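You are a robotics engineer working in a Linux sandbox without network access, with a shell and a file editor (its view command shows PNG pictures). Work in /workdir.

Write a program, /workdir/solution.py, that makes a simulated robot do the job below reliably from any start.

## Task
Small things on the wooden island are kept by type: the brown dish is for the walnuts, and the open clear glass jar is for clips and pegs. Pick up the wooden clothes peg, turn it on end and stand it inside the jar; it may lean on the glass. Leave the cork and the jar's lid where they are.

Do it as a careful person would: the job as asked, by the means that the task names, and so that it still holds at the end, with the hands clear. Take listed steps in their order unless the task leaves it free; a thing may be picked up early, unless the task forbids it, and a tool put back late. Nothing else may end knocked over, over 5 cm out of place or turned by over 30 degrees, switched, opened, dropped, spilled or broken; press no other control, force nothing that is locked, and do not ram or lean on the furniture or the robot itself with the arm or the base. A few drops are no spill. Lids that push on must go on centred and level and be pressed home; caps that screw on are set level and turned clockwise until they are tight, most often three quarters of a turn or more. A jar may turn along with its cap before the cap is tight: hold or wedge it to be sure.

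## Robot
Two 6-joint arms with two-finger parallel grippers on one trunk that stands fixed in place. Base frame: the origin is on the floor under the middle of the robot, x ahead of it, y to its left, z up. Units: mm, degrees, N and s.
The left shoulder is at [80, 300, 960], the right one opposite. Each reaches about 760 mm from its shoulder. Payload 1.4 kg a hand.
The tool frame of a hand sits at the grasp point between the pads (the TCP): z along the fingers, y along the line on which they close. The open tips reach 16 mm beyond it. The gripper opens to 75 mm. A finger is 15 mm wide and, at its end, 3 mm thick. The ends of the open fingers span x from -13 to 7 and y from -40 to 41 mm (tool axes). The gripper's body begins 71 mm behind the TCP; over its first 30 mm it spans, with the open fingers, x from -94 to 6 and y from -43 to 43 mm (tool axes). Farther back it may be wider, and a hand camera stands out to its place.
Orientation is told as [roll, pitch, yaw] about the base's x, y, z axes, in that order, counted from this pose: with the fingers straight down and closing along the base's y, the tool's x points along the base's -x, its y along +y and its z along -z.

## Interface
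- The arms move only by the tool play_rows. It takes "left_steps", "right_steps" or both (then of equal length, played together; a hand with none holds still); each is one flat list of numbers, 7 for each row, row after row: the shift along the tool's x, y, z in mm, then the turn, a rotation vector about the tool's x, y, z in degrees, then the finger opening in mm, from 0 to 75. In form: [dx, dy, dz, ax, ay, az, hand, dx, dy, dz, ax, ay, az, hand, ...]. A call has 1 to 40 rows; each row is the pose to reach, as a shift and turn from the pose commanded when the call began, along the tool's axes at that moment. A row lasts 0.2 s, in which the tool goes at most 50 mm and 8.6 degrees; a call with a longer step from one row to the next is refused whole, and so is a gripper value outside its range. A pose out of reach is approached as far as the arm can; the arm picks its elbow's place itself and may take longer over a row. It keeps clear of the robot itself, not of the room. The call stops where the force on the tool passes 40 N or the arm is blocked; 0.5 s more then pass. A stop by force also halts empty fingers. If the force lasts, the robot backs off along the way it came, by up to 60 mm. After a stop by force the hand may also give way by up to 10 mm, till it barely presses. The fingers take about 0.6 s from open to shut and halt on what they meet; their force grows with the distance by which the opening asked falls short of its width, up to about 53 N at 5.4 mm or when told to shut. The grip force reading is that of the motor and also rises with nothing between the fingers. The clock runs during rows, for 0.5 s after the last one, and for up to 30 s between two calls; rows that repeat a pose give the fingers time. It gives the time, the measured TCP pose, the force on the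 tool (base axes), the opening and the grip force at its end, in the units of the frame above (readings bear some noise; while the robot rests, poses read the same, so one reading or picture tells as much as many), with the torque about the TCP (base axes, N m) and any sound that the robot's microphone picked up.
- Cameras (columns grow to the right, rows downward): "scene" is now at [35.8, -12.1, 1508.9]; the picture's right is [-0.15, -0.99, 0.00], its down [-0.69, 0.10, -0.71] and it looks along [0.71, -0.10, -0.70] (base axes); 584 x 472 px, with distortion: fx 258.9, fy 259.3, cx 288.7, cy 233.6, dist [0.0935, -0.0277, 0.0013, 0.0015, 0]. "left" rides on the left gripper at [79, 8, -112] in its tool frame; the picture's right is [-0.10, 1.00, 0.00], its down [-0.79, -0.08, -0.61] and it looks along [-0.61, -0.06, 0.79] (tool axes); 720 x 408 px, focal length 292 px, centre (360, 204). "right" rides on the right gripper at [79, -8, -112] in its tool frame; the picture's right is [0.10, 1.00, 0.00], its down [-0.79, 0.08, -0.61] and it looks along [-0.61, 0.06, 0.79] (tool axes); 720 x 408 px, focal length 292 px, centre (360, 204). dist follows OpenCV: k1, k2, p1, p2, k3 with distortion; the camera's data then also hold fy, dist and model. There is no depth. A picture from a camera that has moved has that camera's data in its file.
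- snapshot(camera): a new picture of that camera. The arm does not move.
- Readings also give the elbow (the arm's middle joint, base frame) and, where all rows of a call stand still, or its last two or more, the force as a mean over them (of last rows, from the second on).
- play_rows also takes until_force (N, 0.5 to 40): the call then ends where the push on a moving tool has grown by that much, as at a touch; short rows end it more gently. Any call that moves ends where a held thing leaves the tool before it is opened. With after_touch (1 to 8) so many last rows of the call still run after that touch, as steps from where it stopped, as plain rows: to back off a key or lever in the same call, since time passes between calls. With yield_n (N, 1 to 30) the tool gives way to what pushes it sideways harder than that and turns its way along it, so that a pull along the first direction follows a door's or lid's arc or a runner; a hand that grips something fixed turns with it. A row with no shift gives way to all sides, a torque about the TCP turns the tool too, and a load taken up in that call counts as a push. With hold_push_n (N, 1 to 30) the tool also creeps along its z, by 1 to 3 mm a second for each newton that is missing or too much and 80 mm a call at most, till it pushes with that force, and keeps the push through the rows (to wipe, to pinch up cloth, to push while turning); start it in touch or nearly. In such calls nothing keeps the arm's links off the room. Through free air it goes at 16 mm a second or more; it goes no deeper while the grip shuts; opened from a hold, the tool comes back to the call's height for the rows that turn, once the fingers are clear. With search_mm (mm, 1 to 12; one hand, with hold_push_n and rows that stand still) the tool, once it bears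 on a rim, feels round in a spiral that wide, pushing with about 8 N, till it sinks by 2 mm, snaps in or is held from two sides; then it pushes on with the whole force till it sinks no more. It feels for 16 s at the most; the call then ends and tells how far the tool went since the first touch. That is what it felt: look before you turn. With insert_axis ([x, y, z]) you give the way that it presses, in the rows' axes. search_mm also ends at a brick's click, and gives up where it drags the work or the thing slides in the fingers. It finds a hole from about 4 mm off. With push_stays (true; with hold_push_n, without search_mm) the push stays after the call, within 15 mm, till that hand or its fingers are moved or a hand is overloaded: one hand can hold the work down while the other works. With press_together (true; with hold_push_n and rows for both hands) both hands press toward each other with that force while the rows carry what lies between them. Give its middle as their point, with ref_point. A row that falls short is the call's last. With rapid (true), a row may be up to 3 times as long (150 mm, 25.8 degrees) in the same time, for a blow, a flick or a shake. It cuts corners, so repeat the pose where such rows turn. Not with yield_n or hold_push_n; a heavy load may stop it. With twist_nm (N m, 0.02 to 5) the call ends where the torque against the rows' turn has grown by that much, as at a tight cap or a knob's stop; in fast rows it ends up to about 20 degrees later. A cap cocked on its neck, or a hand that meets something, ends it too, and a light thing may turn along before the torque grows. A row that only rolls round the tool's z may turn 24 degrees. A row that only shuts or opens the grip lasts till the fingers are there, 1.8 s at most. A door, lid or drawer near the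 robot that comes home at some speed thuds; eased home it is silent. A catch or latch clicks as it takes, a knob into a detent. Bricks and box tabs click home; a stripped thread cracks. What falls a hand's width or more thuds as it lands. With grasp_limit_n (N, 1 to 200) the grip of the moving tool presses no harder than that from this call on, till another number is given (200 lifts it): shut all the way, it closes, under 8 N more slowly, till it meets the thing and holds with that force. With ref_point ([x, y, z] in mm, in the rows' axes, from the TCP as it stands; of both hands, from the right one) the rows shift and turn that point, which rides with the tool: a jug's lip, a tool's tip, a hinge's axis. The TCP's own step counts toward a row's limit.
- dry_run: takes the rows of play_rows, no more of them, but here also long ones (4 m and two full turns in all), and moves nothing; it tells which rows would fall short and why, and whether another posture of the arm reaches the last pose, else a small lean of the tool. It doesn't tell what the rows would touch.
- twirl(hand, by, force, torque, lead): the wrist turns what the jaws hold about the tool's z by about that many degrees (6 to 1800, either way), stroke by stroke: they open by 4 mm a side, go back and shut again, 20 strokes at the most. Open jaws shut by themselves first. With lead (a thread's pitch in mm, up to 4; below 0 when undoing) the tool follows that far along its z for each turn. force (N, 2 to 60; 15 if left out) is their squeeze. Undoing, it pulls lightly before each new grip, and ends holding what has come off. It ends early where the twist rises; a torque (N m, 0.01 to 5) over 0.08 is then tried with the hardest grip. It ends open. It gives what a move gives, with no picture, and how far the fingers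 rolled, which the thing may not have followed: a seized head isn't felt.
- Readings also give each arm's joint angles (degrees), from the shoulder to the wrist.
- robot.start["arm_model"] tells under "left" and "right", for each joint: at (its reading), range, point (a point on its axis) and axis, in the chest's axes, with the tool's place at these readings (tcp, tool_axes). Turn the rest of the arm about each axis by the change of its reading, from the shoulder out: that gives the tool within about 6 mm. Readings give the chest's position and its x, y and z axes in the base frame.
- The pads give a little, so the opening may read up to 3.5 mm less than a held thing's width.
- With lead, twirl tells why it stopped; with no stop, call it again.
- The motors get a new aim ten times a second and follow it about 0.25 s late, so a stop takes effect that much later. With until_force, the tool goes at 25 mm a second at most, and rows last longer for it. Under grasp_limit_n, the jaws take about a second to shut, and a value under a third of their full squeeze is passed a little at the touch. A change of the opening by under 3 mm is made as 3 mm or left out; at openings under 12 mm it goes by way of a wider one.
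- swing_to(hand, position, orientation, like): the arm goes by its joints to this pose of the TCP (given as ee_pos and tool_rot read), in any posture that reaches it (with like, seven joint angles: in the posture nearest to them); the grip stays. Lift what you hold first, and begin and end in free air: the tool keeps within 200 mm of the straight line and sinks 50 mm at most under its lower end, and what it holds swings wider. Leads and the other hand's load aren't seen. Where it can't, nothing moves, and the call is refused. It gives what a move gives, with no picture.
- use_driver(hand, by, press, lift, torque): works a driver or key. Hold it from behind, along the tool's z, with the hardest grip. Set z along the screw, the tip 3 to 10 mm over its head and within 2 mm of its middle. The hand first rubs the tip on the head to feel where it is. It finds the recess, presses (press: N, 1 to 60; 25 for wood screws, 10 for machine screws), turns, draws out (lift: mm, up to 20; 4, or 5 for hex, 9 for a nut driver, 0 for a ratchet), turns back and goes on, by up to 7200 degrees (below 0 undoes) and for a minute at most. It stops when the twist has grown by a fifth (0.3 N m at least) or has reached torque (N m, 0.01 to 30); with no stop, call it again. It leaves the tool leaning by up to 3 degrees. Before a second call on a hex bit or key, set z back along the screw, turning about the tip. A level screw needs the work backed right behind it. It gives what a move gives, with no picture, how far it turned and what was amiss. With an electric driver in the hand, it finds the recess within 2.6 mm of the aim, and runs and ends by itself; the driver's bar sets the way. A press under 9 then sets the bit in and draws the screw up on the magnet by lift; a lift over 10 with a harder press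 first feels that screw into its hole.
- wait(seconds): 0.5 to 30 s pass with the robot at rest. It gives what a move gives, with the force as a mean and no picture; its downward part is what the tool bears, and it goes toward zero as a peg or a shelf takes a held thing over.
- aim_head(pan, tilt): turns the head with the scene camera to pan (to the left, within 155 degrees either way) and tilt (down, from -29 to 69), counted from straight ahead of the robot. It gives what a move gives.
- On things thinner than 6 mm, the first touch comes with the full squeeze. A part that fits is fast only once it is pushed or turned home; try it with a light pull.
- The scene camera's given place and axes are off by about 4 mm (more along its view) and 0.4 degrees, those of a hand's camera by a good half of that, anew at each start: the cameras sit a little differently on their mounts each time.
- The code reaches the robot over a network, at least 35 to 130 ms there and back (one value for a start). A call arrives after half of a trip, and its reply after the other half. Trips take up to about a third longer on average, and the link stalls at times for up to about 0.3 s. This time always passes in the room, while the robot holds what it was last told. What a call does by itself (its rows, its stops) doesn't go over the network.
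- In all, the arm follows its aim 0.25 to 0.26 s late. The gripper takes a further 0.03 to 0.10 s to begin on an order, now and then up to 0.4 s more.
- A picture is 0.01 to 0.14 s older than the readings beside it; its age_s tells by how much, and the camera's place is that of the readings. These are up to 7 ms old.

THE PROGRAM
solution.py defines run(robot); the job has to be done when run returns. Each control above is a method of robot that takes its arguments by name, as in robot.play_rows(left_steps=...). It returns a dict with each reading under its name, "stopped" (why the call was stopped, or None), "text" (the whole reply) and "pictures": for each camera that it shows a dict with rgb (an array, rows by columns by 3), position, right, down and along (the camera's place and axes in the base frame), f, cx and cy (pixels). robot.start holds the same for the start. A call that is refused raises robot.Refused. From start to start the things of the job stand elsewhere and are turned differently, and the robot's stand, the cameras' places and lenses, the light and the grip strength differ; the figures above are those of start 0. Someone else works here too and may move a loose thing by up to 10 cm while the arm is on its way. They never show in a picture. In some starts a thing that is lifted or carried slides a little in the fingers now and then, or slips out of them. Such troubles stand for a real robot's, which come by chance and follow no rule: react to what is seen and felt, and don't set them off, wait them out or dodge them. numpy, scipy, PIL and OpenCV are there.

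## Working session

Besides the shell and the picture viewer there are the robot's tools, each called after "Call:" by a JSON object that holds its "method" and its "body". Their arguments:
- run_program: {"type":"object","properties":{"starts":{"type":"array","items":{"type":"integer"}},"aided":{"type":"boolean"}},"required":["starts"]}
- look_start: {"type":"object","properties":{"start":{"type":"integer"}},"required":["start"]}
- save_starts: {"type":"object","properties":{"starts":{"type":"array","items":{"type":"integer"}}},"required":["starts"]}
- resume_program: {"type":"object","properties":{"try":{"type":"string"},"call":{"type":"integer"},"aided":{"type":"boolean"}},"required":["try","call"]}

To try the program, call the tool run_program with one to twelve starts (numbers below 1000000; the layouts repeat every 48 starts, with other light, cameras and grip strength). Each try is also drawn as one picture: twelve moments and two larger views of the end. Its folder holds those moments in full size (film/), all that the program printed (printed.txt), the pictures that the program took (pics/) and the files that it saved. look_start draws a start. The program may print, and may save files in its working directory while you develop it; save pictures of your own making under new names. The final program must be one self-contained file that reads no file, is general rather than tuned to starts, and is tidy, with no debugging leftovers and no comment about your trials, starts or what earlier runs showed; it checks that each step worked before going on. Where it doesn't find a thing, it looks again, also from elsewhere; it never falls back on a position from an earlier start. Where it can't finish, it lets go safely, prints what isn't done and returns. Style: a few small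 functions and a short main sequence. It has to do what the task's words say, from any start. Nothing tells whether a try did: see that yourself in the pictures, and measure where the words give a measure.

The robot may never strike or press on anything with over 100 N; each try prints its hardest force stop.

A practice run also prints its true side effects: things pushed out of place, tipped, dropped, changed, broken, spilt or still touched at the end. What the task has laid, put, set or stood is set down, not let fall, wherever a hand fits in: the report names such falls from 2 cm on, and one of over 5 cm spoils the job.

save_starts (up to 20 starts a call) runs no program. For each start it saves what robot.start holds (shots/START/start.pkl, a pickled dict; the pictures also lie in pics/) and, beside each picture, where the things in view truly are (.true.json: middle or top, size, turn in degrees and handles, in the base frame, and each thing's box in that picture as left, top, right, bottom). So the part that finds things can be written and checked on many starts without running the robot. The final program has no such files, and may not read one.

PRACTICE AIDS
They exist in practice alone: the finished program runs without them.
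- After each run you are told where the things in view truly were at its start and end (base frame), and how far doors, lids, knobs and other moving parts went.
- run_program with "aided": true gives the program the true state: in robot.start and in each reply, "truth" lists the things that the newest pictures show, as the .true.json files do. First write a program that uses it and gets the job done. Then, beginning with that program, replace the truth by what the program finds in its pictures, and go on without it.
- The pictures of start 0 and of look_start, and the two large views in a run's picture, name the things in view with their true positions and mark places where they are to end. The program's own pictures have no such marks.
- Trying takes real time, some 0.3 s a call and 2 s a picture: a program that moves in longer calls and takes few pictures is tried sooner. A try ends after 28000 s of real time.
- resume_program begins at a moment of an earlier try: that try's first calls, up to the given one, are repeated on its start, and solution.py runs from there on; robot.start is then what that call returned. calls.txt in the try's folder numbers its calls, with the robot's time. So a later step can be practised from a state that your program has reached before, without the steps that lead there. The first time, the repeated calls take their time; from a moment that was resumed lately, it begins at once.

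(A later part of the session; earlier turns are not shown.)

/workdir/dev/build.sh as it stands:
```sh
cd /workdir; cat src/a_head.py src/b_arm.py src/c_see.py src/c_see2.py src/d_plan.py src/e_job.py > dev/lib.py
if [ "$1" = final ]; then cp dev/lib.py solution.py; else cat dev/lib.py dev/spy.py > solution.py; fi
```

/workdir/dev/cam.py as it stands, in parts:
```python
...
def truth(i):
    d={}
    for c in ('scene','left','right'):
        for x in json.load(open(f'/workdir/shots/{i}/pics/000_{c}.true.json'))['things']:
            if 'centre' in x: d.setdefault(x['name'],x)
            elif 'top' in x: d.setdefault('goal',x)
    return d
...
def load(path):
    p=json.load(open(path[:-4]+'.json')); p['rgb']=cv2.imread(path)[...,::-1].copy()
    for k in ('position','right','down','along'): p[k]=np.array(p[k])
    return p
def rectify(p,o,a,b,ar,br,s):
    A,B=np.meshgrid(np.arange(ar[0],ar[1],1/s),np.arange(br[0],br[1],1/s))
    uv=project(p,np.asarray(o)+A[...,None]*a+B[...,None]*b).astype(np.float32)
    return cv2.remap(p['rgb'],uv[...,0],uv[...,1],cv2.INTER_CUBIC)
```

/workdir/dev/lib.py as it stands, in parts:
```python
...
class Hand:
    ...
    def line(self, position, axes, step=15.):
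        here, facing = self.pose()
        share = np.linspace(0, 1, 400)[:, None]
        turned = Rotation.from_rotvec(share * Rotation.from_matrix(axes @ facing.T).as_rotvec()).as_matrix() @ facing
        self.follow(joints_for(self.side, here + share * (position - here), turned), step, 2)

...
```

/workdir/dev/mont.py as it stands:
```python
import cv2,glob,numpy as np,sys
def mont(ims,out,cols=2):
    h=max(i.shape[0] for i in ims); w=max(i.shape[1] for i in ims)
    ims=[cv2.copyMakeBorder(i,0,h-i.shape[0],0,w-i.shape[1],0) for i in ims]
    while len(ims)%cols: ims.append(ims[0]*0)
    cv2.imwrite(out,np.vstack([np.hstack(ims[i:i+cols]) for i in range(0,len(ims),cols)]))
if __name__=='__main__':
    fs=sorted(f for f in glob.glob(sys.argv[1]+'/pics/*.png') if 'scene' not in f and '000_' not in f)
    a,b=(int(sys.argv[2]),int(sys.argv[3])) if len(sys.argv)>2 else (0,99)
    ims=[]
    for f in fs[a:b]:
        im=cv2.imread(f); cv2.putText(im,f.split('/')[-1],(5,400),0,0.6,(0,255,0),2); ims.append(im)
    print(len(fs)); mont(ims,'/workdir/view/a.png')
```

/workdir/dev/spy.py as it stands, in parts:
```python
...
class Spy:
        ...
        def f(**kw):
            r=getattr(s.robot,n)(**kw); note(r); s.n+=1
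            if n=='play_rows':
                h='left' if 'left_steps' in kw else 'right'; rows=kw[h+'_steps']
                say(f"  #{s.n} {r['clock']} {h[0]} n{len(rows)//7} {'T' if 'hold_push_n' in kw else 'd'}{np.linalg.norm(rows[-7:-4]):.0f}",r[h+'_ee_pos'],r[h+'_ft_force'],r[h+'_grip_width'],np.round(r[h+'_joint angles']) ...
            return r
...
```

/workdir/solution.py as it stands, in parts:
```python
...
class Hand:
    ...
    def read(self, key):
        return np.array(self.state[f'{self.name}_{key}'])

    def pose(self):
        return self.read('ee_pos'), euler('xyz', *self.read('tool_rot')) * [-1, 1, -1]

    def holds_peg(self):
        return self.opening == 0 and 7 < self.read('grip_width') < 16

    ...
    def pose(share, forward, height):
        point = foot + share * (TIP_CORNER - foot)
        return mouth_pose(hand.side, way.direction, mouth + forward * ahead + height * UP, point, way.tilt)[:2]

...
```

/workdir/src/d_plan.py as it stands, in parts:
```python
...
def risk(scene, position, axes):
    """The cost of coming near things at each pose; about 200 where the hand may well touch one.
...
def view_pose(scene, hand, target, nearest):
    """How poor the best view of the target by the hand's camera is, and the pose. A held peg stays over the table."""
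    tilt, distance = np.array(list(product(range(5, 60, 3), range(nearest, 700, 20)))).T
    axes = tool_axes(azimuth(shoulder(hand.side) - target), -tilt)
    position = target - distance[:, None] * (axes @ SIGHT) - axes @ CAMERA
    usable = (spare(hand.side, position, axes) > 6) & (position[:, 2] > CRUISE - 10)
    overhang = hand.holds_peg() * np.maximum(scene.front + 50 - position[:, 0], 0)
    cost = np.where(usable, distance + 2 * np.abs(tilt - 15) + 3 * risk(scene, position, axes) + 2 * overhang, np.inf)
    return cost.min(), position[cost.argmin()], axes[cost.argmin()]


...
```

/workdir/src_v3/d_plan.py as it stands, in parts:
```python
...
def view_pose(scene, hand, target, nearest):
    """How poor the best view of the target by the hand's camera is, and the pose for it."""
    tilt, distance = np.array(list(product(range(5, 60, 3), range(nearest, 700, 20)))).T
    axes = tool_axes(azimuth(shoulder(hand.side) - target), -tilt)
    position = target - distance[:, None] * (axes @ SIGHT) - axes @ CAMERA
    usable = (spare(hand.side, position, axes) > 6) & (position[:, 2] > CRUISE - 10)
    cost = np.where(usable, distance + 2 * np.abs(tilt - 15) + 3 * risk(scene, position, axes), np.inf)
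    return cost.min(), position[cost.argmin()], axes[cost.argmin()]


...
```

```bash
cd /workdir; python - <<'EOF'
def sub(path, old, new):
    s=open(path).read(); assert s.count(old)==1,(path,old,s.count(old)); open(path,'w').write(s.replace(old,new))
sub('src/d_plan.py','''    """How poor the best view of the target by the hand's camera is, and the pose. A held peg stays over the table."""''','''    """How poor the best view of the target by the hand's camera is, and the pose for it."""''')
sub('src/d_plan.py','''    overhang = hand.holds_peg() * np.maximum(scene.front + 50 - position[:, 0], 0)
    cost = np.where(usable, distance + 2 * np.abs(tilt - 15) + 3 * risk(scene, position, axes) + 2 * overhang, np.inf)
''','''    cost = np.where(usable, distance + 2 * np.abs(tilt - 15) + 3 * risk(scene, position, axes), np.inf)
''')
EOF
sh dev/build.sh final; wc solution.py; grep -nE "open\(|pickle|truth|print\(|#" solution.py; awk 'length>120' solution.py | wc -l
python - <<'EOF'
import ast,re
src=open('/workdir/solution.py').read(); t=ast.parse(src)
names=[n.name for n in ast.walk(t) if isinstance(n,(ast.FunctionDef,ast.ClassDef))]+[x.id for n in t.body if isinstance(n,ast.Assign) for tg in n.targets for x in ast.walk(tg) if isinstance(x,ast.Name)]+[a.asname or a.name for n in t.body if isinstance(n,(ast.Import,ast.ImportFrom)) for a in n.names]
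print('unused',[n for n in names if len(re.findall(r'\b'+n+r'\b',src))<2])
print(sorted([(n.end_lineno-n.lineno+1,n.name) for n in ast.walk(t) if isinstance(n,ast.FunctionDef)])[-6:])
EOF
sed -n '/the steps of the job/,$p' solution.py
```

```text
  818  5417 40425 solution.py
20:CRUISE = TABLE + 185  # the hand travels at this height or above
23:JAR_RINGS = [(27., 87.7, 1), (27.5, 82.8, 0.5), (28., 77.8, 0.7), (28.2, 4., 1)]  # pale rings: radius, height, weight
25:TIP = np.array([0., 0., 16.])  # middle of the fingertips, tool frame
26:TIP_CORNER = np.array([6., 0., 16.])  # their corner on the camera's side, which goes deepest into the jar
28:SIGHT = np.array([-0.28, 0., 0.96])  # from the camera to the middle of what the fingers leave free of its picture
29:END_GRIP = 13.  # length of the peg that is left behind that corner
34:FRICTION = np.array([0.25, 0.45, 0.25, 0.3, 0.3, 0.3])  # how far each joint trails its aim
35:PARKED = (0, -12, 72, 82, 75, -90)  # joint angles with the hand out of the scene camera's view
52:# ---------------------------------------------------------------- arm geometry
212:# ---------------------------------------------------------------- pictures
269:# ---------------------------------------------------------------- matching shapes to pictures
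435:# ---------------------------------------------------------------- choosing poses
448:WOBBLE = 0.08 * np.linalg.norm(HAND - TIP, axis=1)  # how far each point may lie from where it is read
599:# ---------------------------------------------------------------- finding the things
688:# ---------------------------------------------------------------- the steps of the job
807:            print(f'Looking again, since {setback}.')
818:    print('The peg stands in the jar.' if done else 'Not done: the peg was not seen standing in the jar.')
0
unused ['__init__']
[(18, 'peg_scores'), (19, 'fit'), (21, 'choose_spot'), (21, 'pick_up'), (21, 'put_peg_in_jar'), (22, 'stand_in_jar')]
# ---------------------------------------------------------------- the steps of the job

def approach(hand, position, axes):
    hover = hover_over(hand.side, position)
    hand.go(hover, axes)
    hand.settle(hover, axes, within=8)


def back_off(hand):
    here, facing = hand.pose()
    hand.line(here + 14 * UP, facing)
    hand.line(hover_over(hand.side, here), facing)


def pick_up(scene, grasp):
    """Close in on the peg by the hand's camera, grip it and lift it."""
    hand, centre, heading = grasp.hand, scene.peg + 5 * UP, scene.heading
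    hand.opening = OPEN
    approach(hand, *grasp_pose(grasp, scene.peg, heading))
    for lift, spread, least in ((30, (14, 14, 7, 7, 3, 3), 0.35), (16, (6, 5, 5, 4, 3, 3), 0.25)):
        score, centre, direction = fit_peg([hand.look()], centre, euler('Z', heading), spread)
        if score < least or np.linalg.norm((centre - scene.peg)[:2]) > 40:
            raise Setback('the peg is not where it was')
        heading = azimuth(direction)
        position, axes = grasp_pose(grasp, centre - 5 * UP, heading)
        hand.settle(hover_over(hand.side, position, lift), axes)
    hand.touch_down(2.4)
    hand.grip(AJAR + abs(grasp.skew) / 4)
    hand.touch_down(0.8)
    hand.grip(0)
    if not hand.holds_peg():
        hand.grip(OPEN)
    back_off(hand)
    if not hand.holds_peg():
        raise Setback('the fingers missed the peg')


def lay_down(grasp, spot, heading):
    """Set the held peg down on the table; a stop on the way doesn't make the hand let go of it in the air."""
    hand = grasp.hand
    position, axes = grasp_pose(grasp._replace(skew=0), spot, heading)
    for _ in range(4):
        if not hand.holds_peg():
            return
        with suppress(Setback):
            approach(hand, position, axes)
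            hand.settle(position + 26 * UP, axes, within=5)
            break
    with suppress(Setback):
        hand.touch_down(3.4)
    hand.grip(OPEN)
    back_off(hand)


def held_foot(grasp, pictures):
    """Where the held peg's free end is in the tool frame. It counts as swivelled only if that fits clearly better."""
    here, facing = grasp.hand.pose()
    tilt = np.radians(grasp.tilt)
    pivot = here + facing @ (TIP + [0, 0, 6.5 * np.tan(tilt) - 5.5 / np.cos(tilt)])
    axes = facing @ euler('Y', -grasp.tilt) * [1, -1, -1]
    firm, swivelled = (fit_peg(pictures, pivot, axes, (5, 1.5, 1.5, 5, pitch, 6), 30) for pitch in (2, 15))
    score, centre, direction = swivelled if swivelled[0] > firm[0] + 0.04 else firm
    if score < 0.35:
        raise Setback('the peg is not to be seen in the fingers')
    return (centre + direction * PEG_LENGTH / 2 - here) @ facing


def bring_to_jar(scene, grasp):
    """Carry the peg up to the jar, and tell where its foot and the jar's mouth are."""
    pictures, scores, mouths = zip(*view_jar(scene, grasp.hand))
    mouths = [mouth for score, mouth in zip(scores, mouths) if score > max(0.3, 0.7 * max(scores))]
    if not mouths or np.ptp(mouths, axis=0).max() > 18:
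        raise Setback('the jar is not where it was')
    return held_foot(grasp, pictures), np.mean(mouths, 0)


def stand_in_jar(hand, way, foot, mouth):
    """Lead the peg's foot through the mouth, follow it with the fingertips and let go just over the floor."""
    ahead = euler('Z', way.direction)[:, 0]
    hang = tool_axes(way.direction + 180, -way.tilt) @ (foot - TIP_CORNER)
    if np.linalg.norm((hang + way.forward * ahead)[:2]) > 17 or hang[2] > -44:
        raise Setback('the peg has shifted in the fingers')
    depth = min(way.depth, JAR_HEIGHT - JAR_FLOOR + hang[2] - 1)

    def pose(share, forward, height):
        point = foot + share * (TIP_CORNER - foot)
        return mouth_pose(hand.side, way.direction, mouth + forward * ahead + height * UP, point, way.tilt)[:2]

    hand.go(*pose(0, -25, 30))
    hand.settle(*pose(0, 0, 16), within=3, step=10)
    hand.settle(*pose(0.6, way.forward / 2, 0), within=4, step=6)
    score, mouth = fit_jar(hand.look(), mouth, 6)
    if score < 0.27:
        raise Setback('the jar is not round the peg')
    hand.settle(*pose(1, way.forward, -depth), within=3, step=4)
    hand.grip(AJAR)
    hand.line(*pose(1, way.forward - 12, 14), step=6)
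    hand.line(*pose(1, -50, 45))


def put_peg_in_jar(robot, hands):
    """Work in rounds, each from a fresh look at the table, until the peg is seen standing in the jar."""
    carrier = None
    for attempt in range(ATTEMPTS):
        try:
            scene = survey(robot, hands)
            if carrier and peg_in_jar(scene, carrier):
                return True
            scene, carrier = find_peg(scene, hands), None
            grasp, spot = choose_grasp(scene, hands, detour=25 + 10 * attempt)
            try:
                pick_up(scene, grasp)
                if spot is None:
                    foot, mouth = bring_to_jar(scene, grasp)
                    carrier = grasp.hand
                    stand_in_jar(carrier, way_in(scene, carrier), foot, mouth)
            finally:
                lay_down(grasp, *(spot or (scene.peg, scene.heading)))
        except Setback as setback:
            print(f'Looking again, since {setback}.')
    return False


def run(robot):
    left, right = Hand(robot, 'left'), Hand(robot, 'right')
    left.partner, right.partner = right, left
    done = put_peg_in_jar(robot, (left, right))
    for hand in (left, right):
        with suppress(Setback):
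            hand.park()
    print('The peg stands in the jar.' if done else 'Not done: the peg was not seen standing in the jar.')
```

Call:
{"method": "run_program", "body": {"starts": [32,33,34,35,36,37,38,39,40,41]}}

```text
start 32: the program ran to its end; ended at 435 s after 131 calls; force stops 0; side effects: none; picture: runs/023_start32/film.png
truly, at the start (base frame, mm): clothes peg middle [575.0, 22.0, 925.0], turned 73.0 degrees; nut jar top [670.0, -42.0, 924.0], turned 145.0 degrees; cork middle [564.0, 200.0, 939.0], turned 90.0 degrees; nut cracker middle [660.0, -400.0, 957.0], turned -90.0 degrees; nut cracker lever middle [660.0, -393.0, 1062.0], turned to -31.9 degrees (shut -32.0, open 9.0); nut jar middle [670.0, -42.0, 964.0], turned 145.0 degrees
truly, at the end (base frame, mm): clothes peg middle [682.0, -41.0, 960.0], turned -22.0 degrees; nut jar top [670.0, -42.0, 924.0], turned 145.0 degrees; nut cracker lever middle [660.0, -393.0, 1062.0], turned to -31.9 degrees (shut -32.0, open 9.0); cork middle [564.0, 200.0, 939.0], turned 90.0 degrees; nut cracker middle [660.0, -400.0, 957.0], turned -90.0 degrees
truly, parts that move: nut cracker lever turns from -32 (shut) to 9 (open) degrees: -31.9 at the start, -31.9 to -31.9 on the way, -31.9 at the end
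Looking again, since no arm has a way to the peg.
Looking again, since the peg is not where it was.
The peg stands in the jar.

start 33: the program ran to its end; ended at 191 s after 72 calls; force stops 0; side effects: none; picture: runs/023_start33/film.png
truly, at the start (base frame, mm): clothes peg middle [613.0, 155.0, 925.0], turned 120.0 degrees; nut jar top [750.0, 25.0, 924.0], turned 83.0 degrees; nut cracker middle [660.0, -300.0, 957.0], turned -90.0 degrees; nut cracker lever middle [660.0, -293.0, 1062.0], turned to -31.9 degrees (shut -32.0, open 9.0); walnut middle [839.0, -352.0, 944.0], turned 113.0 degrees
truly, at the end (base frame, mm): clothes peg middle [744.0, 25.0, 959.0], turned 165.0 degrees; nut jar top [750.0, 25.0, 924.0], turned 83.0 degrees; nut cracker lever middle [660.0, -293.0, 1062.0], turned to -31.9 degrees (shut -32.0, open 9.0); nut cracker middle [660.0, -300.0, 957.0], turned -90.0 degrees; cork middle [650.0, 350.0, 939.0], turned 90.0 degrees
truly, parts that move: nut cracker lever turns from -32 (shut) to 9 (open) degrees: -31.9 at the start, -31.9 to -31.9 on the way, -31.9 at the end
The peg stands in the jar.

start 34: the program ran to its end; ended at 123 s after 43 calls; force stops 0; side effects: none; picture: runs/023_start34/film.png
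truly, at the start (base frame, mm): clothes peg middle [388.0, 84.0, 925.0], turned 59.0 degrees; nut jar top [405.0, -35.0, 924.0], turned 21.0 degrees; cork middle [389.0, 300.0, 939.0], turned 90.0 degrees; nut cracker lever middle [460.0, -293.0, 1062.0], turned to -31.9 degrees (shut -32.0, open 9.0); nut cracker middle [460.0, -300.0, 957.0], turned -90.0 degrees; nut jar middle [405.0, -35.0, 964.0], turned 21.0 degrees; jar lid middle [660.0, 200.0, 927.0], turned 90.0 degrees; walnut middle [639.0, -352.0, 944.0], turned 113.0 degrees; side plate middle [660.0, -340.0, 932.0], turned 95.0 degrees; walnut middle [660.0, -316.0, 944.0], turned 113.0 degrees
truly, at the end (base frame, mm): clothes peg middle [414.0, -36.0, 959.0], turned -42.0 degrees; nut jar top [406.0, -36.0, 924.0], turned 23.0 degrees; nut cracker lever middle [460.0, -293.0, 1062.0], turned to -31.9 degrees (shut -32.0, open 9.0); cork middle [389.0, 300.0, 939.0], turned 90.0 degrees; nut cracker middle [460.0, -300.0, 957.0], turned -90.0 degrees; nut jar middle [406.0, -36.0, 964.0], turned 23.0 degrees; walnut middle [639.0, -352.0, 944.0], turned 113.0 degrees; walnut middle [660.0, -316.0, 944.0], turned 113.0 degrees; side plate middle [660.0, -340.0, 932.0], turned 95.0 degrees; walnut middle [681.0, -352.0, 944.0], turned 103.0 degrees; jar lid middle [660.0, 200.0, 927.0], turned 90.0 degrees
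truly, parts that move: nut cracker lever turns from -32 (shut) to 9 (open) degrees: -31.9 at the start, -31.9 to -31.9 on the way, -31.9 at the end
The peg stands in the jar.

start 35: the program ran to its end; ended at 1500 s after 452 calls; force stops 0; side effects: none; picture: runs/023_start35/film.png
truly, at the start (base frame, mm): clothes peg middle [518.0, 111.0, 925.0], turned -68.0 degrees; nut jar top [703.0, 117.0, 924.0], turned -129.0 degrees; cork middle [391.0, 245.0, 939.0], turned 135.0 degrees; compactor safety knob middle [518.0, 408.0, 725.0], turned to -0.0 degrees (shut 0.0, open 90.0); jar lid middle [679.0, 255.0, 927.0], turned 135.0 degrees
truly, at the end (base frame, mm): clothes peg middle [518.0, 111.0, 925.0], turned -68.0 degrees; nut jar top [703.0, 117.0, 924.0], turned -129.0 degrees; cork middle [391.0, 245.0, 939.0], turned 135.0 degrees; jar lid middle [679.0, 255.0, 927.0], turned 135.0 degrees
truly, parts that move: compactor safety knob turns from 0 (shut) to 90 (open) degrees: -0 at the start, -0 to -0 on the way, -0 at the end; compactor ram slides from 0 (shut) to 335 (open) mm: 0 at the start, 0 to 0 on the way, 0 at the end; nut cracker lever turns from -32 (shut) to 9 (open) degrees: -31.9 at the start, -31.9 to -31.9 on the way, -31.9 at the end
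Looking again, since the peg is not to be seen.
Looking again, since the peg is not to be seen.
Looking again, since the peg is not to be seen.
Looking again, since the peg is not to be seen.
Looking again, since the peg is not to be seen.
Looking again, since the peg is not to be seen.
Looking again, since the peg is not to be seen.
Looking again, since the peg is not to be seen.
Looking again, since the peg is not to be seen.
Looking again, since the peg is not to be seen.
Looking again, since the peg is not to be seen.
Looking again, since the peg is not to be seen.
Looking again, since the peg is not to be seen.
Looking again, since the peg is not to be seen.
Looking again, since the peg is not to be seen.
Not done: the peg was not seen standing in the jar.

start 36: the program ran to its end; ended at 129 s after 45 calls; force stops 0; side effects: none; picture: runs/023_start36/film.png
truly, at the start (base frame, mm): clothes peg middle [429.0, 59.0, 925.0], turned -91.0 degrees; nut jar top [541.0, -40.0, 924.0], turned -161.0 degrees; cork middle [450.0, 285.0, 939.0], turned 90.0 degrees; nut cracker lever middle [460.0, -393.0, 1062.0], turned to -31.9 degrees (shut -32.0, open 9.0); nut cracker middle [460.0, -400.0, 957.0], turned -90.0 degrees; walnut middle [639.0, -452.0, 944.0], turned 113.0 degrees; jar lid middle [660.0, 100.0, 927.0], turned 90.0 degrees; nut jar middle [541.0, -40.0, 964.0], turned -161.0 degrees; walnut middle [660.0, -416.0, 944.0], turned 113.0 degrees; side plate middle [660.0, -440.0, 932.0], turned 95.0 degrees
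truly, at the end (base frame, mm): clothes peg middle [546.0, -47.0, 960.0], turned 150.0 degrees; nut jar top [541.0, -40.0, 924.0], turned -161.0 degrees; nut cracker lever middle [460.0, -393.0, 1062.0], turned to -31.9 degrees (shut -32.0, open 9.0); cork middle [450.0, 285.0, 939.0], turned 90.0 degrees; nut cracker middle [460.0, -400.0, 957.0], turned -90.0 degrees; nut jar middle [541.0, -40.0, 964.0], turned -161.0 degrees; walnut middle [639.0, -452.0, 944.0], turned 113.0 degrees; walnut middle [660.0, -416.0, 944.0], turned 113.0 degrees; side plate middle [660.0, -440.0, 932.0], turned 95.0 degrees; walnut middle [681.0, -452.0, 944.0], turned 103.0 degrees
truly, parts that move: nut cracker lever turns from -32 (shut) to 9 (open) degrees: -31.9 at the start, -31.9 to -31.9 on the way, -31.9 at the end
The peg stands in the jar.

start 37: the program ran to its end; ended at 153 s after 58 calls; force stops 0; side effects: none; picture: runs/023_start37/film.png
truly, at the start (base frame, mm): clothes peg middle [485.0, 102.0, 925.0], turned 56.0 degrees; nut jar top [622.0, -75.0, 924.0], turned -152.0 degrees; cork middle [522.0, 300.0, 939.0], turned 90.0 degrees; nut cracker lever middle [460.0, -293.0, 1062.0], turned to -31.9 degrees (shut -32.0, open 9.0); nut cracker middle [460.0, -300.0, 957.0], turned -90.0 degrees; jar lid middle [660.0, 200.0, 927.0], turned 90.0 degrees; walnut middle [639.0, -352.0, 944.0], turned 113.0 degrees; side plate middle [660.0, -340.0, 932.0], turned 95.0 degrees; walnut middle [660.0, -316.0, 944.0], turned 113.0 degrees
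truly, at the end (base frame, mm): clothes peg middle [624.0, -75.0, 960.0], turned -9.0 degrees; nut jar top [622.0, -75.0, 924.0], turned -152.0 degrees; nut cracker lever middle [460.0, -293.0, 1062.0], turned to -31.9 degrees (shut -32.0, open 9.0); nut cracker middle [460.0, -300.0, 957.0], turned -90.0 degrees; cork middle [522.0, 300.0, 939.0], turned 90.0 degrees; walnut middle [639.0, -352.0, 944.0], turned 113.0 degrees; walnut middle [660.0, -316.0, 944.0], turned 113.0 degrees; side plate middle [660.0, -340.0, 932.0], turned 95.0 degrees; walnut middle [681.0, -352.0, 944.0], turned 103.0 degrees; nut jar middle [622.0, -75.0, 964.0], turned -152.0 degrees; jar lid middle [660.0, 200.0, 927.0], turned 90.0 degrees
truly, parts that move: nut cracker lever turns from -32 (shut) to 9 (open) degrees: -31.9 at the start, -31.9 to -31.9 on the way, -31.9 at the end
Looking again, since the peg is not where it was.
The peg stands in the jar.

start 38: the program ran to its end; ended at 253 s after 90 calls; force stops 0; side effects: none; picture: runs/023_start38/film.png
truly, at the start (base frame, mm): clothes peg middle [595.0, -65.0, 925.0], turned -9.0 degrees; nut jar top [434.0, -129.0, 924.0], turned 123.0 degrees; nut cracker lever middle [460.0, -493.0, 1062.0], turned to -31.9 degrees (shut -32.0, open 9.0); nut cracker middle [460.0, -500.0, 957.0], turned -90.0 degrees; cork middle [450.0, 37.0, 939.0], turned 90.0 degrees; nut jar middle [434.0, -129.0, 964.0], turned 123.0 degrees; walnut middle [639.0, -552.0, 944.0], turned 113.0 degrees; walnut middle [660.0, -516.0, 944.0], turned 113.0 degrees; side plate middle [660.0, -540.0, 932.0], turned 95.0 degrees
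truly, at the end (base frame, mm): clothes peg middle [443.0, -124.0, 960.0], turned -155.0 degrees; nut jar top [434.0, -129.0, 924.0], turned 122.0 degrees; nut cracker lever middle [460.0, -493.0, 1062.0], turned to -31.9 degrees (shut -32.0, open 9.0); nut jar middle [434.0, -129.0, 964.0], turned 122.0 degrees; nut cracker middle [460.0, -500.0, 957.0], turned -90.0 degrees; cork middle [450.0, 37.0, 939.0], turned 90.0 degrees; walnut middle [660.0, -516.0, 944.0], turned 113.0 degrees
truly, parts that move: nut cracker lever turns from -32 (shut) to 9 (open) degrees: -31.9 at the start, -31.9 to -31.9 on the way, -31.9 at the end
Looking again, since the peg is not where it was.
The peg stands in the jar.

start 39: the program ran to its end; ended at 116 s after 43 calls; force stops 0; side effects: none; picture: runs/023_start39/film.png
truly, at the start (base frame, mm): clothes peg middle [387.0, 126.0, 925.0], turned 54.0 degrees; nut jar top [476.0, 25.0, 924.0], turned -160.0 degrees; cork middle [450.0, 303.0, 939.0], turned 90.0 degrees; nut cracker lever middle [460.0, -243.0, 1062.0], turned to -31.9 degrees (shut -32.0, open 9.0); nut cracker middle [460.0, -250.0, 957.0], turned -90.0 degrees; nut jar middle [476.0, 25.0, 964.0], turned -160.0 degrees; jar lid middle [660.0, 250.0, 927.0], turned 90.0 degrees; walnut middle [639.0, -302.0, 944.0], turned 113.0 degrees
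truly, at the end (base frame, mm): clothes peg middle [483.0, 24.0, 959.0], turned 143.0 degrees; nut jar top [476.0, 25.0, 924.0], turned -160.0 degrees; nut cracker lever middle [460.0, -243.0, 1062.0], turned to -31.9 degrees (shut -32.0, open 9.0); cork middle [450.0, 303.0, 939.0], turned 90.0 degrees; nut cracker middle [460.0, -250.0, 957.0], turned -90.0 degrees; nut jar middle [476.0, 25.0, 964.0], turned -160.0 degrees; walnut middle [639.0, -302.0, 944.0], turned 113.0 degrees; walnut middle [660.0, -266.0, 944.0], turned 113.0 degrees; jar lid middle [660.0, 250.0, 927.0], turned 90.0 degrees; side plate middle [660.0, -290.0, 932.0], turned 95.0 degrees; walnut middle [681.0, -302.0, 944.0], turned 103.0 degrees
truly, parts that move: nut cracker lever turns from -32 (shut) to 9 (open) degrees: -31.9 at the start, -31.9 to -31.9 on the way, -31.9 at the end
The peg stands in the jar.

start 40: the program ran to its end; ended at 225 s after 82 calls; force stops 0; side effects: none; picture: runs/023_start40/film.png
truly, at the start (base frame, mm): clothes peg middle [522.0, 81.0, 925.0], turned 23.0 degrees; nut jar top [517.0, 8.0, 924.0], turned 89.0 degrees; cork middle [366.0, 250.0, 939.0], turned 90.0 degrees; nut cracker lever middle [510.0, -343.0, 1062.0], turned to -31.9 degrees (shut -32.0, open 9.0); nut cracker middle [510.0, -350.0, 957.0], turned -90.0 degrees; nut jar middle [517.0, 8.0, 964.0], turned 89.0 degrees; jar lid middle [710.0, 150.0, 927.0], turned 90.0 degrees
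truly, at the end (base frame, mm): clothes peg middle [525.0, 9.0, 960.0], turned 142.0 degrees; nut jar top [517.0, 8.0, 924.0], turned 89.0 degrees; nut cracker lever middle [510.0, -343.0, 1062.0], turned to -31.9 degrees (shut -32.0, open 9.0); cork middle [366.0, 250.0, 939.0], turned 90.0 degrees; nut cracker middle [510.0, -350.0, 957.0], turned -90.0 degrees; nut jar middle [517.0, 8.0, 964.0], turned 89.0 degrees; walnut middle [689.0, -402.0, 944.0], turned 113.0 degrees; walnut middle [710.0, -366.0, 944.0], turned 113.0 degrees
truly, parts that move: nut cracker lever turns from -32 (shut) to 9 (open) degrees: -31.9 at the start, -31.9 to -31.9 on the way, -31.9 at the end
Looking again, since the peg is not where it was.
The peg stands in the jar.

start 41: the program ran to its end; ended at 175 s after 71 calls; force stops 0; side effects: none; picture: runs/023_start41/film.png
truly, at the start (base frame, mm): clothes peg middle [571.0, 91.0, 925.0], turned 66.0 degrees; nut jar top [530.0, -19.0, 924.0], turned -20.0 degrees; cork middle [450.0, 237.0, 939.0], turned 90.0 degrees; nut cracker lever middle [460.0, -293.0, 1062.0], turned to -31.9 degrees (shut -32.0, open 9.0); nut cracker middle [460.0, -300.0, 957.0], turned -90.0 degrees; jar lid middle [660.0, 200.0, 927.0], turned 90.0 degrees; nut jar middle [530.0, -19.0, 964.0], turned -20.0 degrees; walnut middle [639.0, -352.0, 944.0], turned 113.0 degrees
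truly, at the end (base frame, mm): clothes peg middle [535.0, -26.0, 960.0], turned 148.0 degrees; nut jar top [530.0, -19.0, 924.0], turned -20.0 degrees; nut cracker lever middle [460.0, -293.0, 1062.0], turned to -31.9 degrees (shut -32.0, open 9.0); cork middle [450.0, 237.0, 939.0], turned 90.0 degrees; nut cracker middle [460.0, -300.0, 957.0], turned -90.0 degrees; walnut middle [639.0, -352.0, 944.0], turned 113.0 degrees; walnut middle [660.0, -316.0, 944.0], turned 113.0 degrees; side plate middle [660.0, -340.0, 932.0], turned 95.0 degrees; nut jar middle [530.0, -19.0, 964.0], turned -20.0 degrees; walnut middle [681.0, -352.0, 944.0], turned 103.0 degrees; jar lid middle [660.0, 200.0, 927.0], turned 90.0 degrees
truly, parts that move: nut cracker lever turns from -32 (shut) to 9 (open) degrees: -31.9 at the start, -31.9 to -31.9 on the way, -31.9 at the end
The peg stands in the jar.
```

View /workdir/runs/023_start35/film.png

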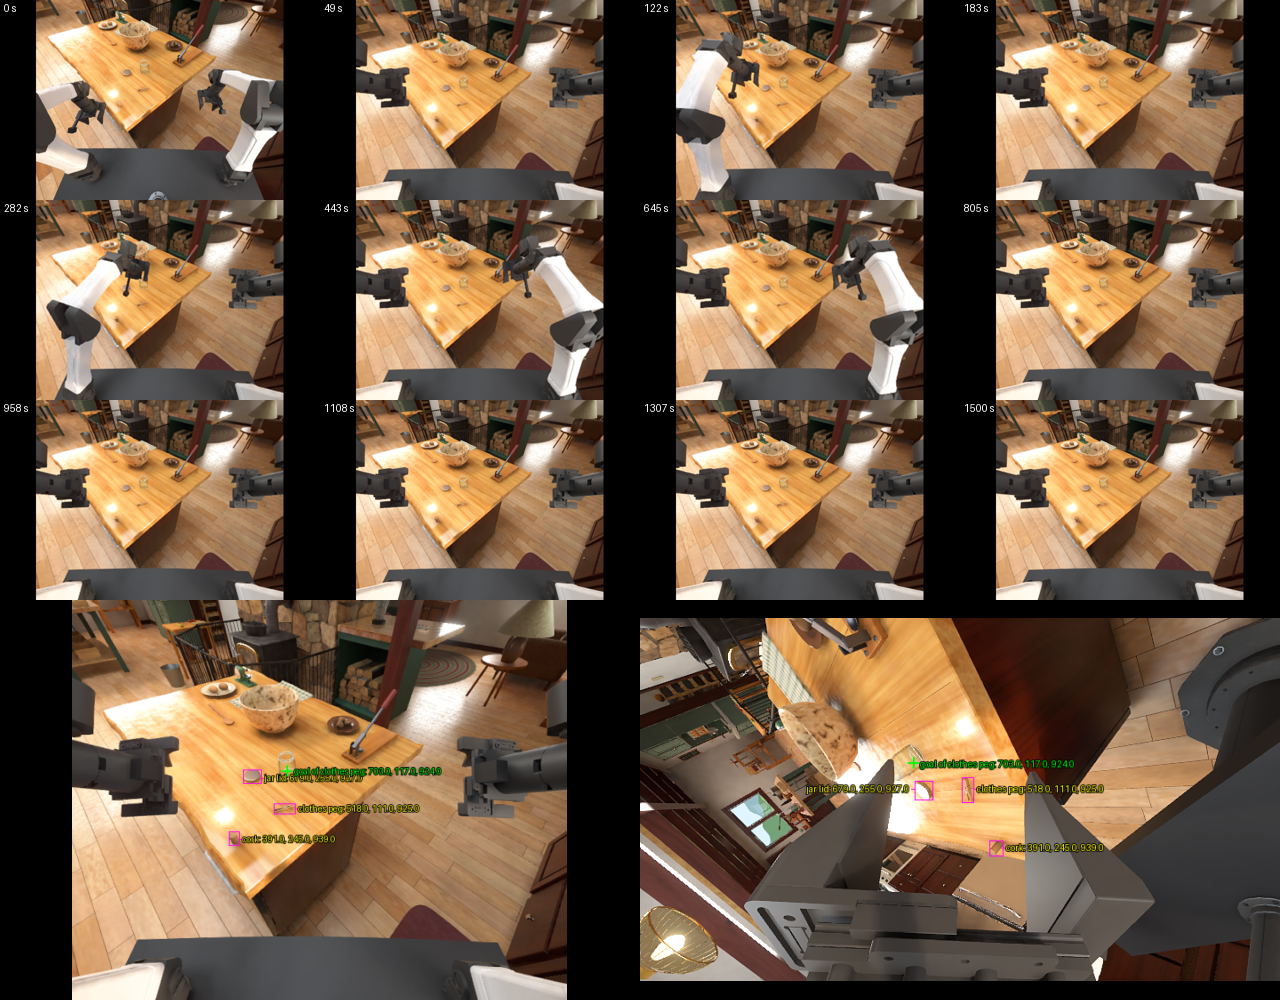

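```bash
cd /workdir; cp solution.py dev/final_v1.py; rm -rf src_v4; cp -r src src_v4; ls runs/023_start35 runs/023_start35/pics | head -40; cat dev/cam.py dev/data.py; ls shots
```

```text
runs/023_start35:
calls.txt
film
film.png
pics
printed.txt
solution.py

runs/023_start35/pics:
000_left.json
000_left.png
000_right.json
000_right.png
000_scene.json
000_scene.png
006_scene.json
006_scene.png
008_left.json
008_left.png
011_left.json
011_left.png
014_left.json
014_left.png
018_right.json
018_right.png
021_right.json
021_right.png
025_left.json
025_left.png
028_left.json
028_left.png
032_right.json
032_right.png
036_left.json
036_left.png
039_left.json
039_left.png
043_right.json
043_right.png
047_scene.json
import numpy as np, cv2, json, pickle
def project(p,P):
    P=np.asarray(P,float); d=P-np.asarray(p['position'])
    z=d@np.asarray(p['along']); x=d@np.asarray(p['right'])/z; y=d@np.asarray(p['down'])/z
    if 'dist' in p:
        k1,k2,p1,p2,k3=p['dist']; r2=x*x+y*y; k=1+k1*r2+k2*r2*r2+k3*r2**3
        x,y=x*k+2*p1*x*y+p2*(r2+2*x*x), y*k+p1*(r2+2*y*y)+2*p2*x*y
    return np.stack([p['f']*x+p['cx'],p.get('fy',p['f'])*y+p['cy']],-1)
def truth(i):
    d={}
    for c in ('scene','left','right'):
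        for x in json.load(open(f'/workdir/shots/{i}/pics/000_{c}.true.json'))['things']:
            if 'centre' in x: d.setdefault(x['name'],x)
            elif 'top' in x: d.setdefault('goal',x)
    return d
def start(i): return pickle.load(open(f'/workdir/shots/{i}/start.pkl','rb'))
def load(path):
    p=json.load(open(path[:-4]+'.json')); p['rgb']=cv2.imread(path)[...,::-1].copy()
    for k in ('position','right','down','along'): p[k]=np.array(p[k])
    return p
def rectify(p,o,a,b,ar,br,s):
    A,B=np.meshgrid(np.arange(ar[0],ar[1],1/s),np.arange(br[0],br[1],1/s))
    uv=project(p,np.asarray(o)+A[...,None]*a+B[...,None]*b).astype(np.float32)
    return cv2.remap(p['rgb'],uv[...,0],uv[...,1],cv2.INTER_CUBIC)
import pickle,glob,sys,numpy as np,cv2
sys.path.insert(0,'/workdir/dev'); sys.path.insert(0,'/workdir')
from mont import mont
np.set_printoptions(precision=2,suppress=True,linewidth=170)
def logs(tags,pat=('runs/010*','runs/011*')):
    out=[]
    for p in pat:
        for d in sorted(glob.glob('/workdir/'+p)):
            for k,l in enumerate(pickle.load(open(d+'/log.pkl','rb'))):
                if l['tag'] in tags: l['id']=d.split('/')[-1].replace('_start','s')+f'.{k}'; out.append(l)
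    return out
def bgr(p): return p['rgb'][...,::-1].copy()
from lib import *
import lib
class FakeHand(Hand):
    def __init__(s,l): s.l=l; s.name=l['hand']; s.side=1 if s.name=='left' else -1
    def read(s,k): return s.l['width']
    def pose(s): return s.l['pose']
    def look(s): return s.l['pic']
def draw(pic,shape,pos,axes,box=None,z=2,text='',size=80):
    uv=project(pic,placed(shape.points,pos,axes)); c=project(pic,pos)
    v=unit(pic['position']-pos)@axes; vis=(shape.faces@v).max(1)>0.1
    c=(uv.max(0)+uv.min(0))/2
    M=np.float32([[z,0,z*(size-c[0])],[0,z,z*(size-c[1])]])
    im=cv2.warpAffine(bgr(pic),M,(int(2*size*z),)*2,flags=cv2.INTER_CUBIC)
    for u in uv[vis]: cv2.circle(im,tuple(np.int32(np.round(M@[*u,1]))),1,(255,0,0),-1)
    cv2.putText(im,text,(3,14),0,0.45,(0,0,0),3); cv2.putText(im,text,(3,14),0,0.45,(0,255,0),1)
    return im
0
1
10
100
101
102
103
104
105
106
107
108
109
11
110
111
112
113
114
115
116
117
118
119
12
120
121
122
123
124
125
126
127
13
14
15
16
17
18
19
2
20
21
22
23
24
25
26
27
28
29
3
30
31
4
48
49
5
50
51
52
53
54
55
56
57
58
59
6
60
61
62
63
64
65
66
67
68
69
7
70
71
72
73
74
75
76
77
78
79
8
9
96
97
98
99
```

Call:
{"method": "save_starts", "body": {"starts": [32,33,34,35,36,37,38,39,40,41,83,131,179,227]}}

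```text
shots/32: start.pkl, pics/000_scene.true.json, pics/000_right.true.json, pics/000_left.true.json
shots/33: start.pkl, pics/000_scene.true.json, pics/000_right.true.json, pics/000_left.true.json
shots/34: start.pkl, pics/000_scene.true.json, pics/000_right.true.json, pics/000_left.true.json
shots/35: start.pkl, pics/000_scene.true.json, pics/000_right.true.json, pics/000_left.true.json
shots/36: start.pkl, pics/000_scene.true.json, pics/000_right.true.json, pics/000_left.true.json
shots/37: start.pkl, pics/000_scene.true.json, pics/000_right.true.json, pics/000_left.true.json
shots/38: start.pkl, pics/000_scene.true.json, pics/000_right.true.json, pics/000_left.true.json
shots/39: start.pkl, pics/000_scene.true.json, pics/000_right.true.json, pics/000_left.true.json
shots/40: start.pkl, pics/000_scene.true.json, pics/000_right.true.json, pics/000_left.true.json
shots/41: start.pkl, pics/000_scene.true.json, pics/000_right.true.json, pics/000_left.true.json
shots/83: start.pkl, pics/000_scene.true.json, pics/000_right.true.json, pics/000_left.true.json
shots/131: start.pkl, pics/000_scene.true.json, pics/000_right.true.json, pics/000_left.true.json
shots/179: start.pkl, pics/000_scene.true.json, pics/000_right.true.json, pics/000_left.true.json
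shots/227: start.pkl, pics/000_scene.true.json, pics/000_right.true.json, pics/000_left.true.json
```

```bash
cd /workdir/dev; cat > ov.py <<'EOF'
import cam,glob,re,numpy as np,cv2
def overviews(pats=('01[5-9]','02[0-9]')):
    out=[]
    for pat in pats:
        for d in sorted(glob.glob(f'/workdir/runs/{pat}_start*')):
            fs=[f for f in sorted(glob.glob(d+'/pics/*_scene.png')) if not f.endswith('000_scene.png')]
            if fs: out.append((d.split('/')[-1].replace('_start','s'),int(d.split('start')[-1])%48,cam.load(fs[0])))
    return out
def island(i):
    """origin (middle of the front edge reference: nutcracker frame) and yaw"""
    t=cam.truth(i)
    if i==35:
        lid=np.array(t['jar lid']['centre'][:2]); R=np.array([[1,-1],[1,1]])/2**.5
        return lid+R@[-200,-500],45
    return np.array(t['nut cracker']['centre'][:2]),0
if __name__=='__main__':
    O=overviews(); print(len(O)); ims=[]
    for name,i,p in O:
        if name in('023s35','023s34','023s33','018s31','023s38','022s69'):
            im=cam.rectify(p,[0,0,920.],np.array([0,-1.,0]),np.array([-1.,0,0]),(-900,900),(-1900,-100),0.28)[...,::-1].copy()
            for g in range(-800,901,200): cv2.line(im,(int((g+900)*.28),0),(int((g+900)*.28),8),(255,0,0))
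            for g in range(200,1900,200): cv2.putText(im,str(g),(0,int((1900-g)*.28)),0,0.35,(255,0,0))
            cv2.putText(im,name,(40,25),0,0.6,(0,255,0),2); ims.append(im)
    cv2.imwrite('/workdir/view/a.png',np.vstack([np.hstack(ims[:3]),np.hstack(ims[3:])]))
    for i in range(42):
        t=cam.truth(i)
        if 'jar lid' in t and 'nut cracker' in t: print(i,np.array(t['jar lid']['centre'])-t['nut cracker']['centre'],end='; ')
EOF
python ov.py
```

```text
72
0 [200. 500. -30.]; 2 [200. 500. -30.]; 3 [200. 500. -30.]; 4 [200. 500. -30.]; 5 [200. 500. -30.]; 6 [200. 500. -30.]; 7 [200. 500. -30.]; 8 [200. 500. -30.]; 9 [200. 500. -30.]; 10 [200. 500. -30.]; 12 [200. 500. -30.]; 13 [200. 500. -30.]; 14 [200. 500. -30.]; 16 [200. 500. -30.]; 17 [200. 500. -30.]; 18 [200. 500. -30.]; 20 [200. 500. -30.]; 21 [200. 500. -30.]; 22 [200. 500. -30.]; 23 [200. 500. -30.]; 24 [200. 500. -30.]; 26 [200. 500. -30.]; 27 [200. 500. -30.]; 28 [200. 500. -30.]; 34 [200. 500. -30.]; 36 [200. 500. -30.]; 37 [200. 500. -30.]; 39 [200. 500. -30.]; 40 [200. 500. -30.]; 41 [200. 500. -30.]; 
```

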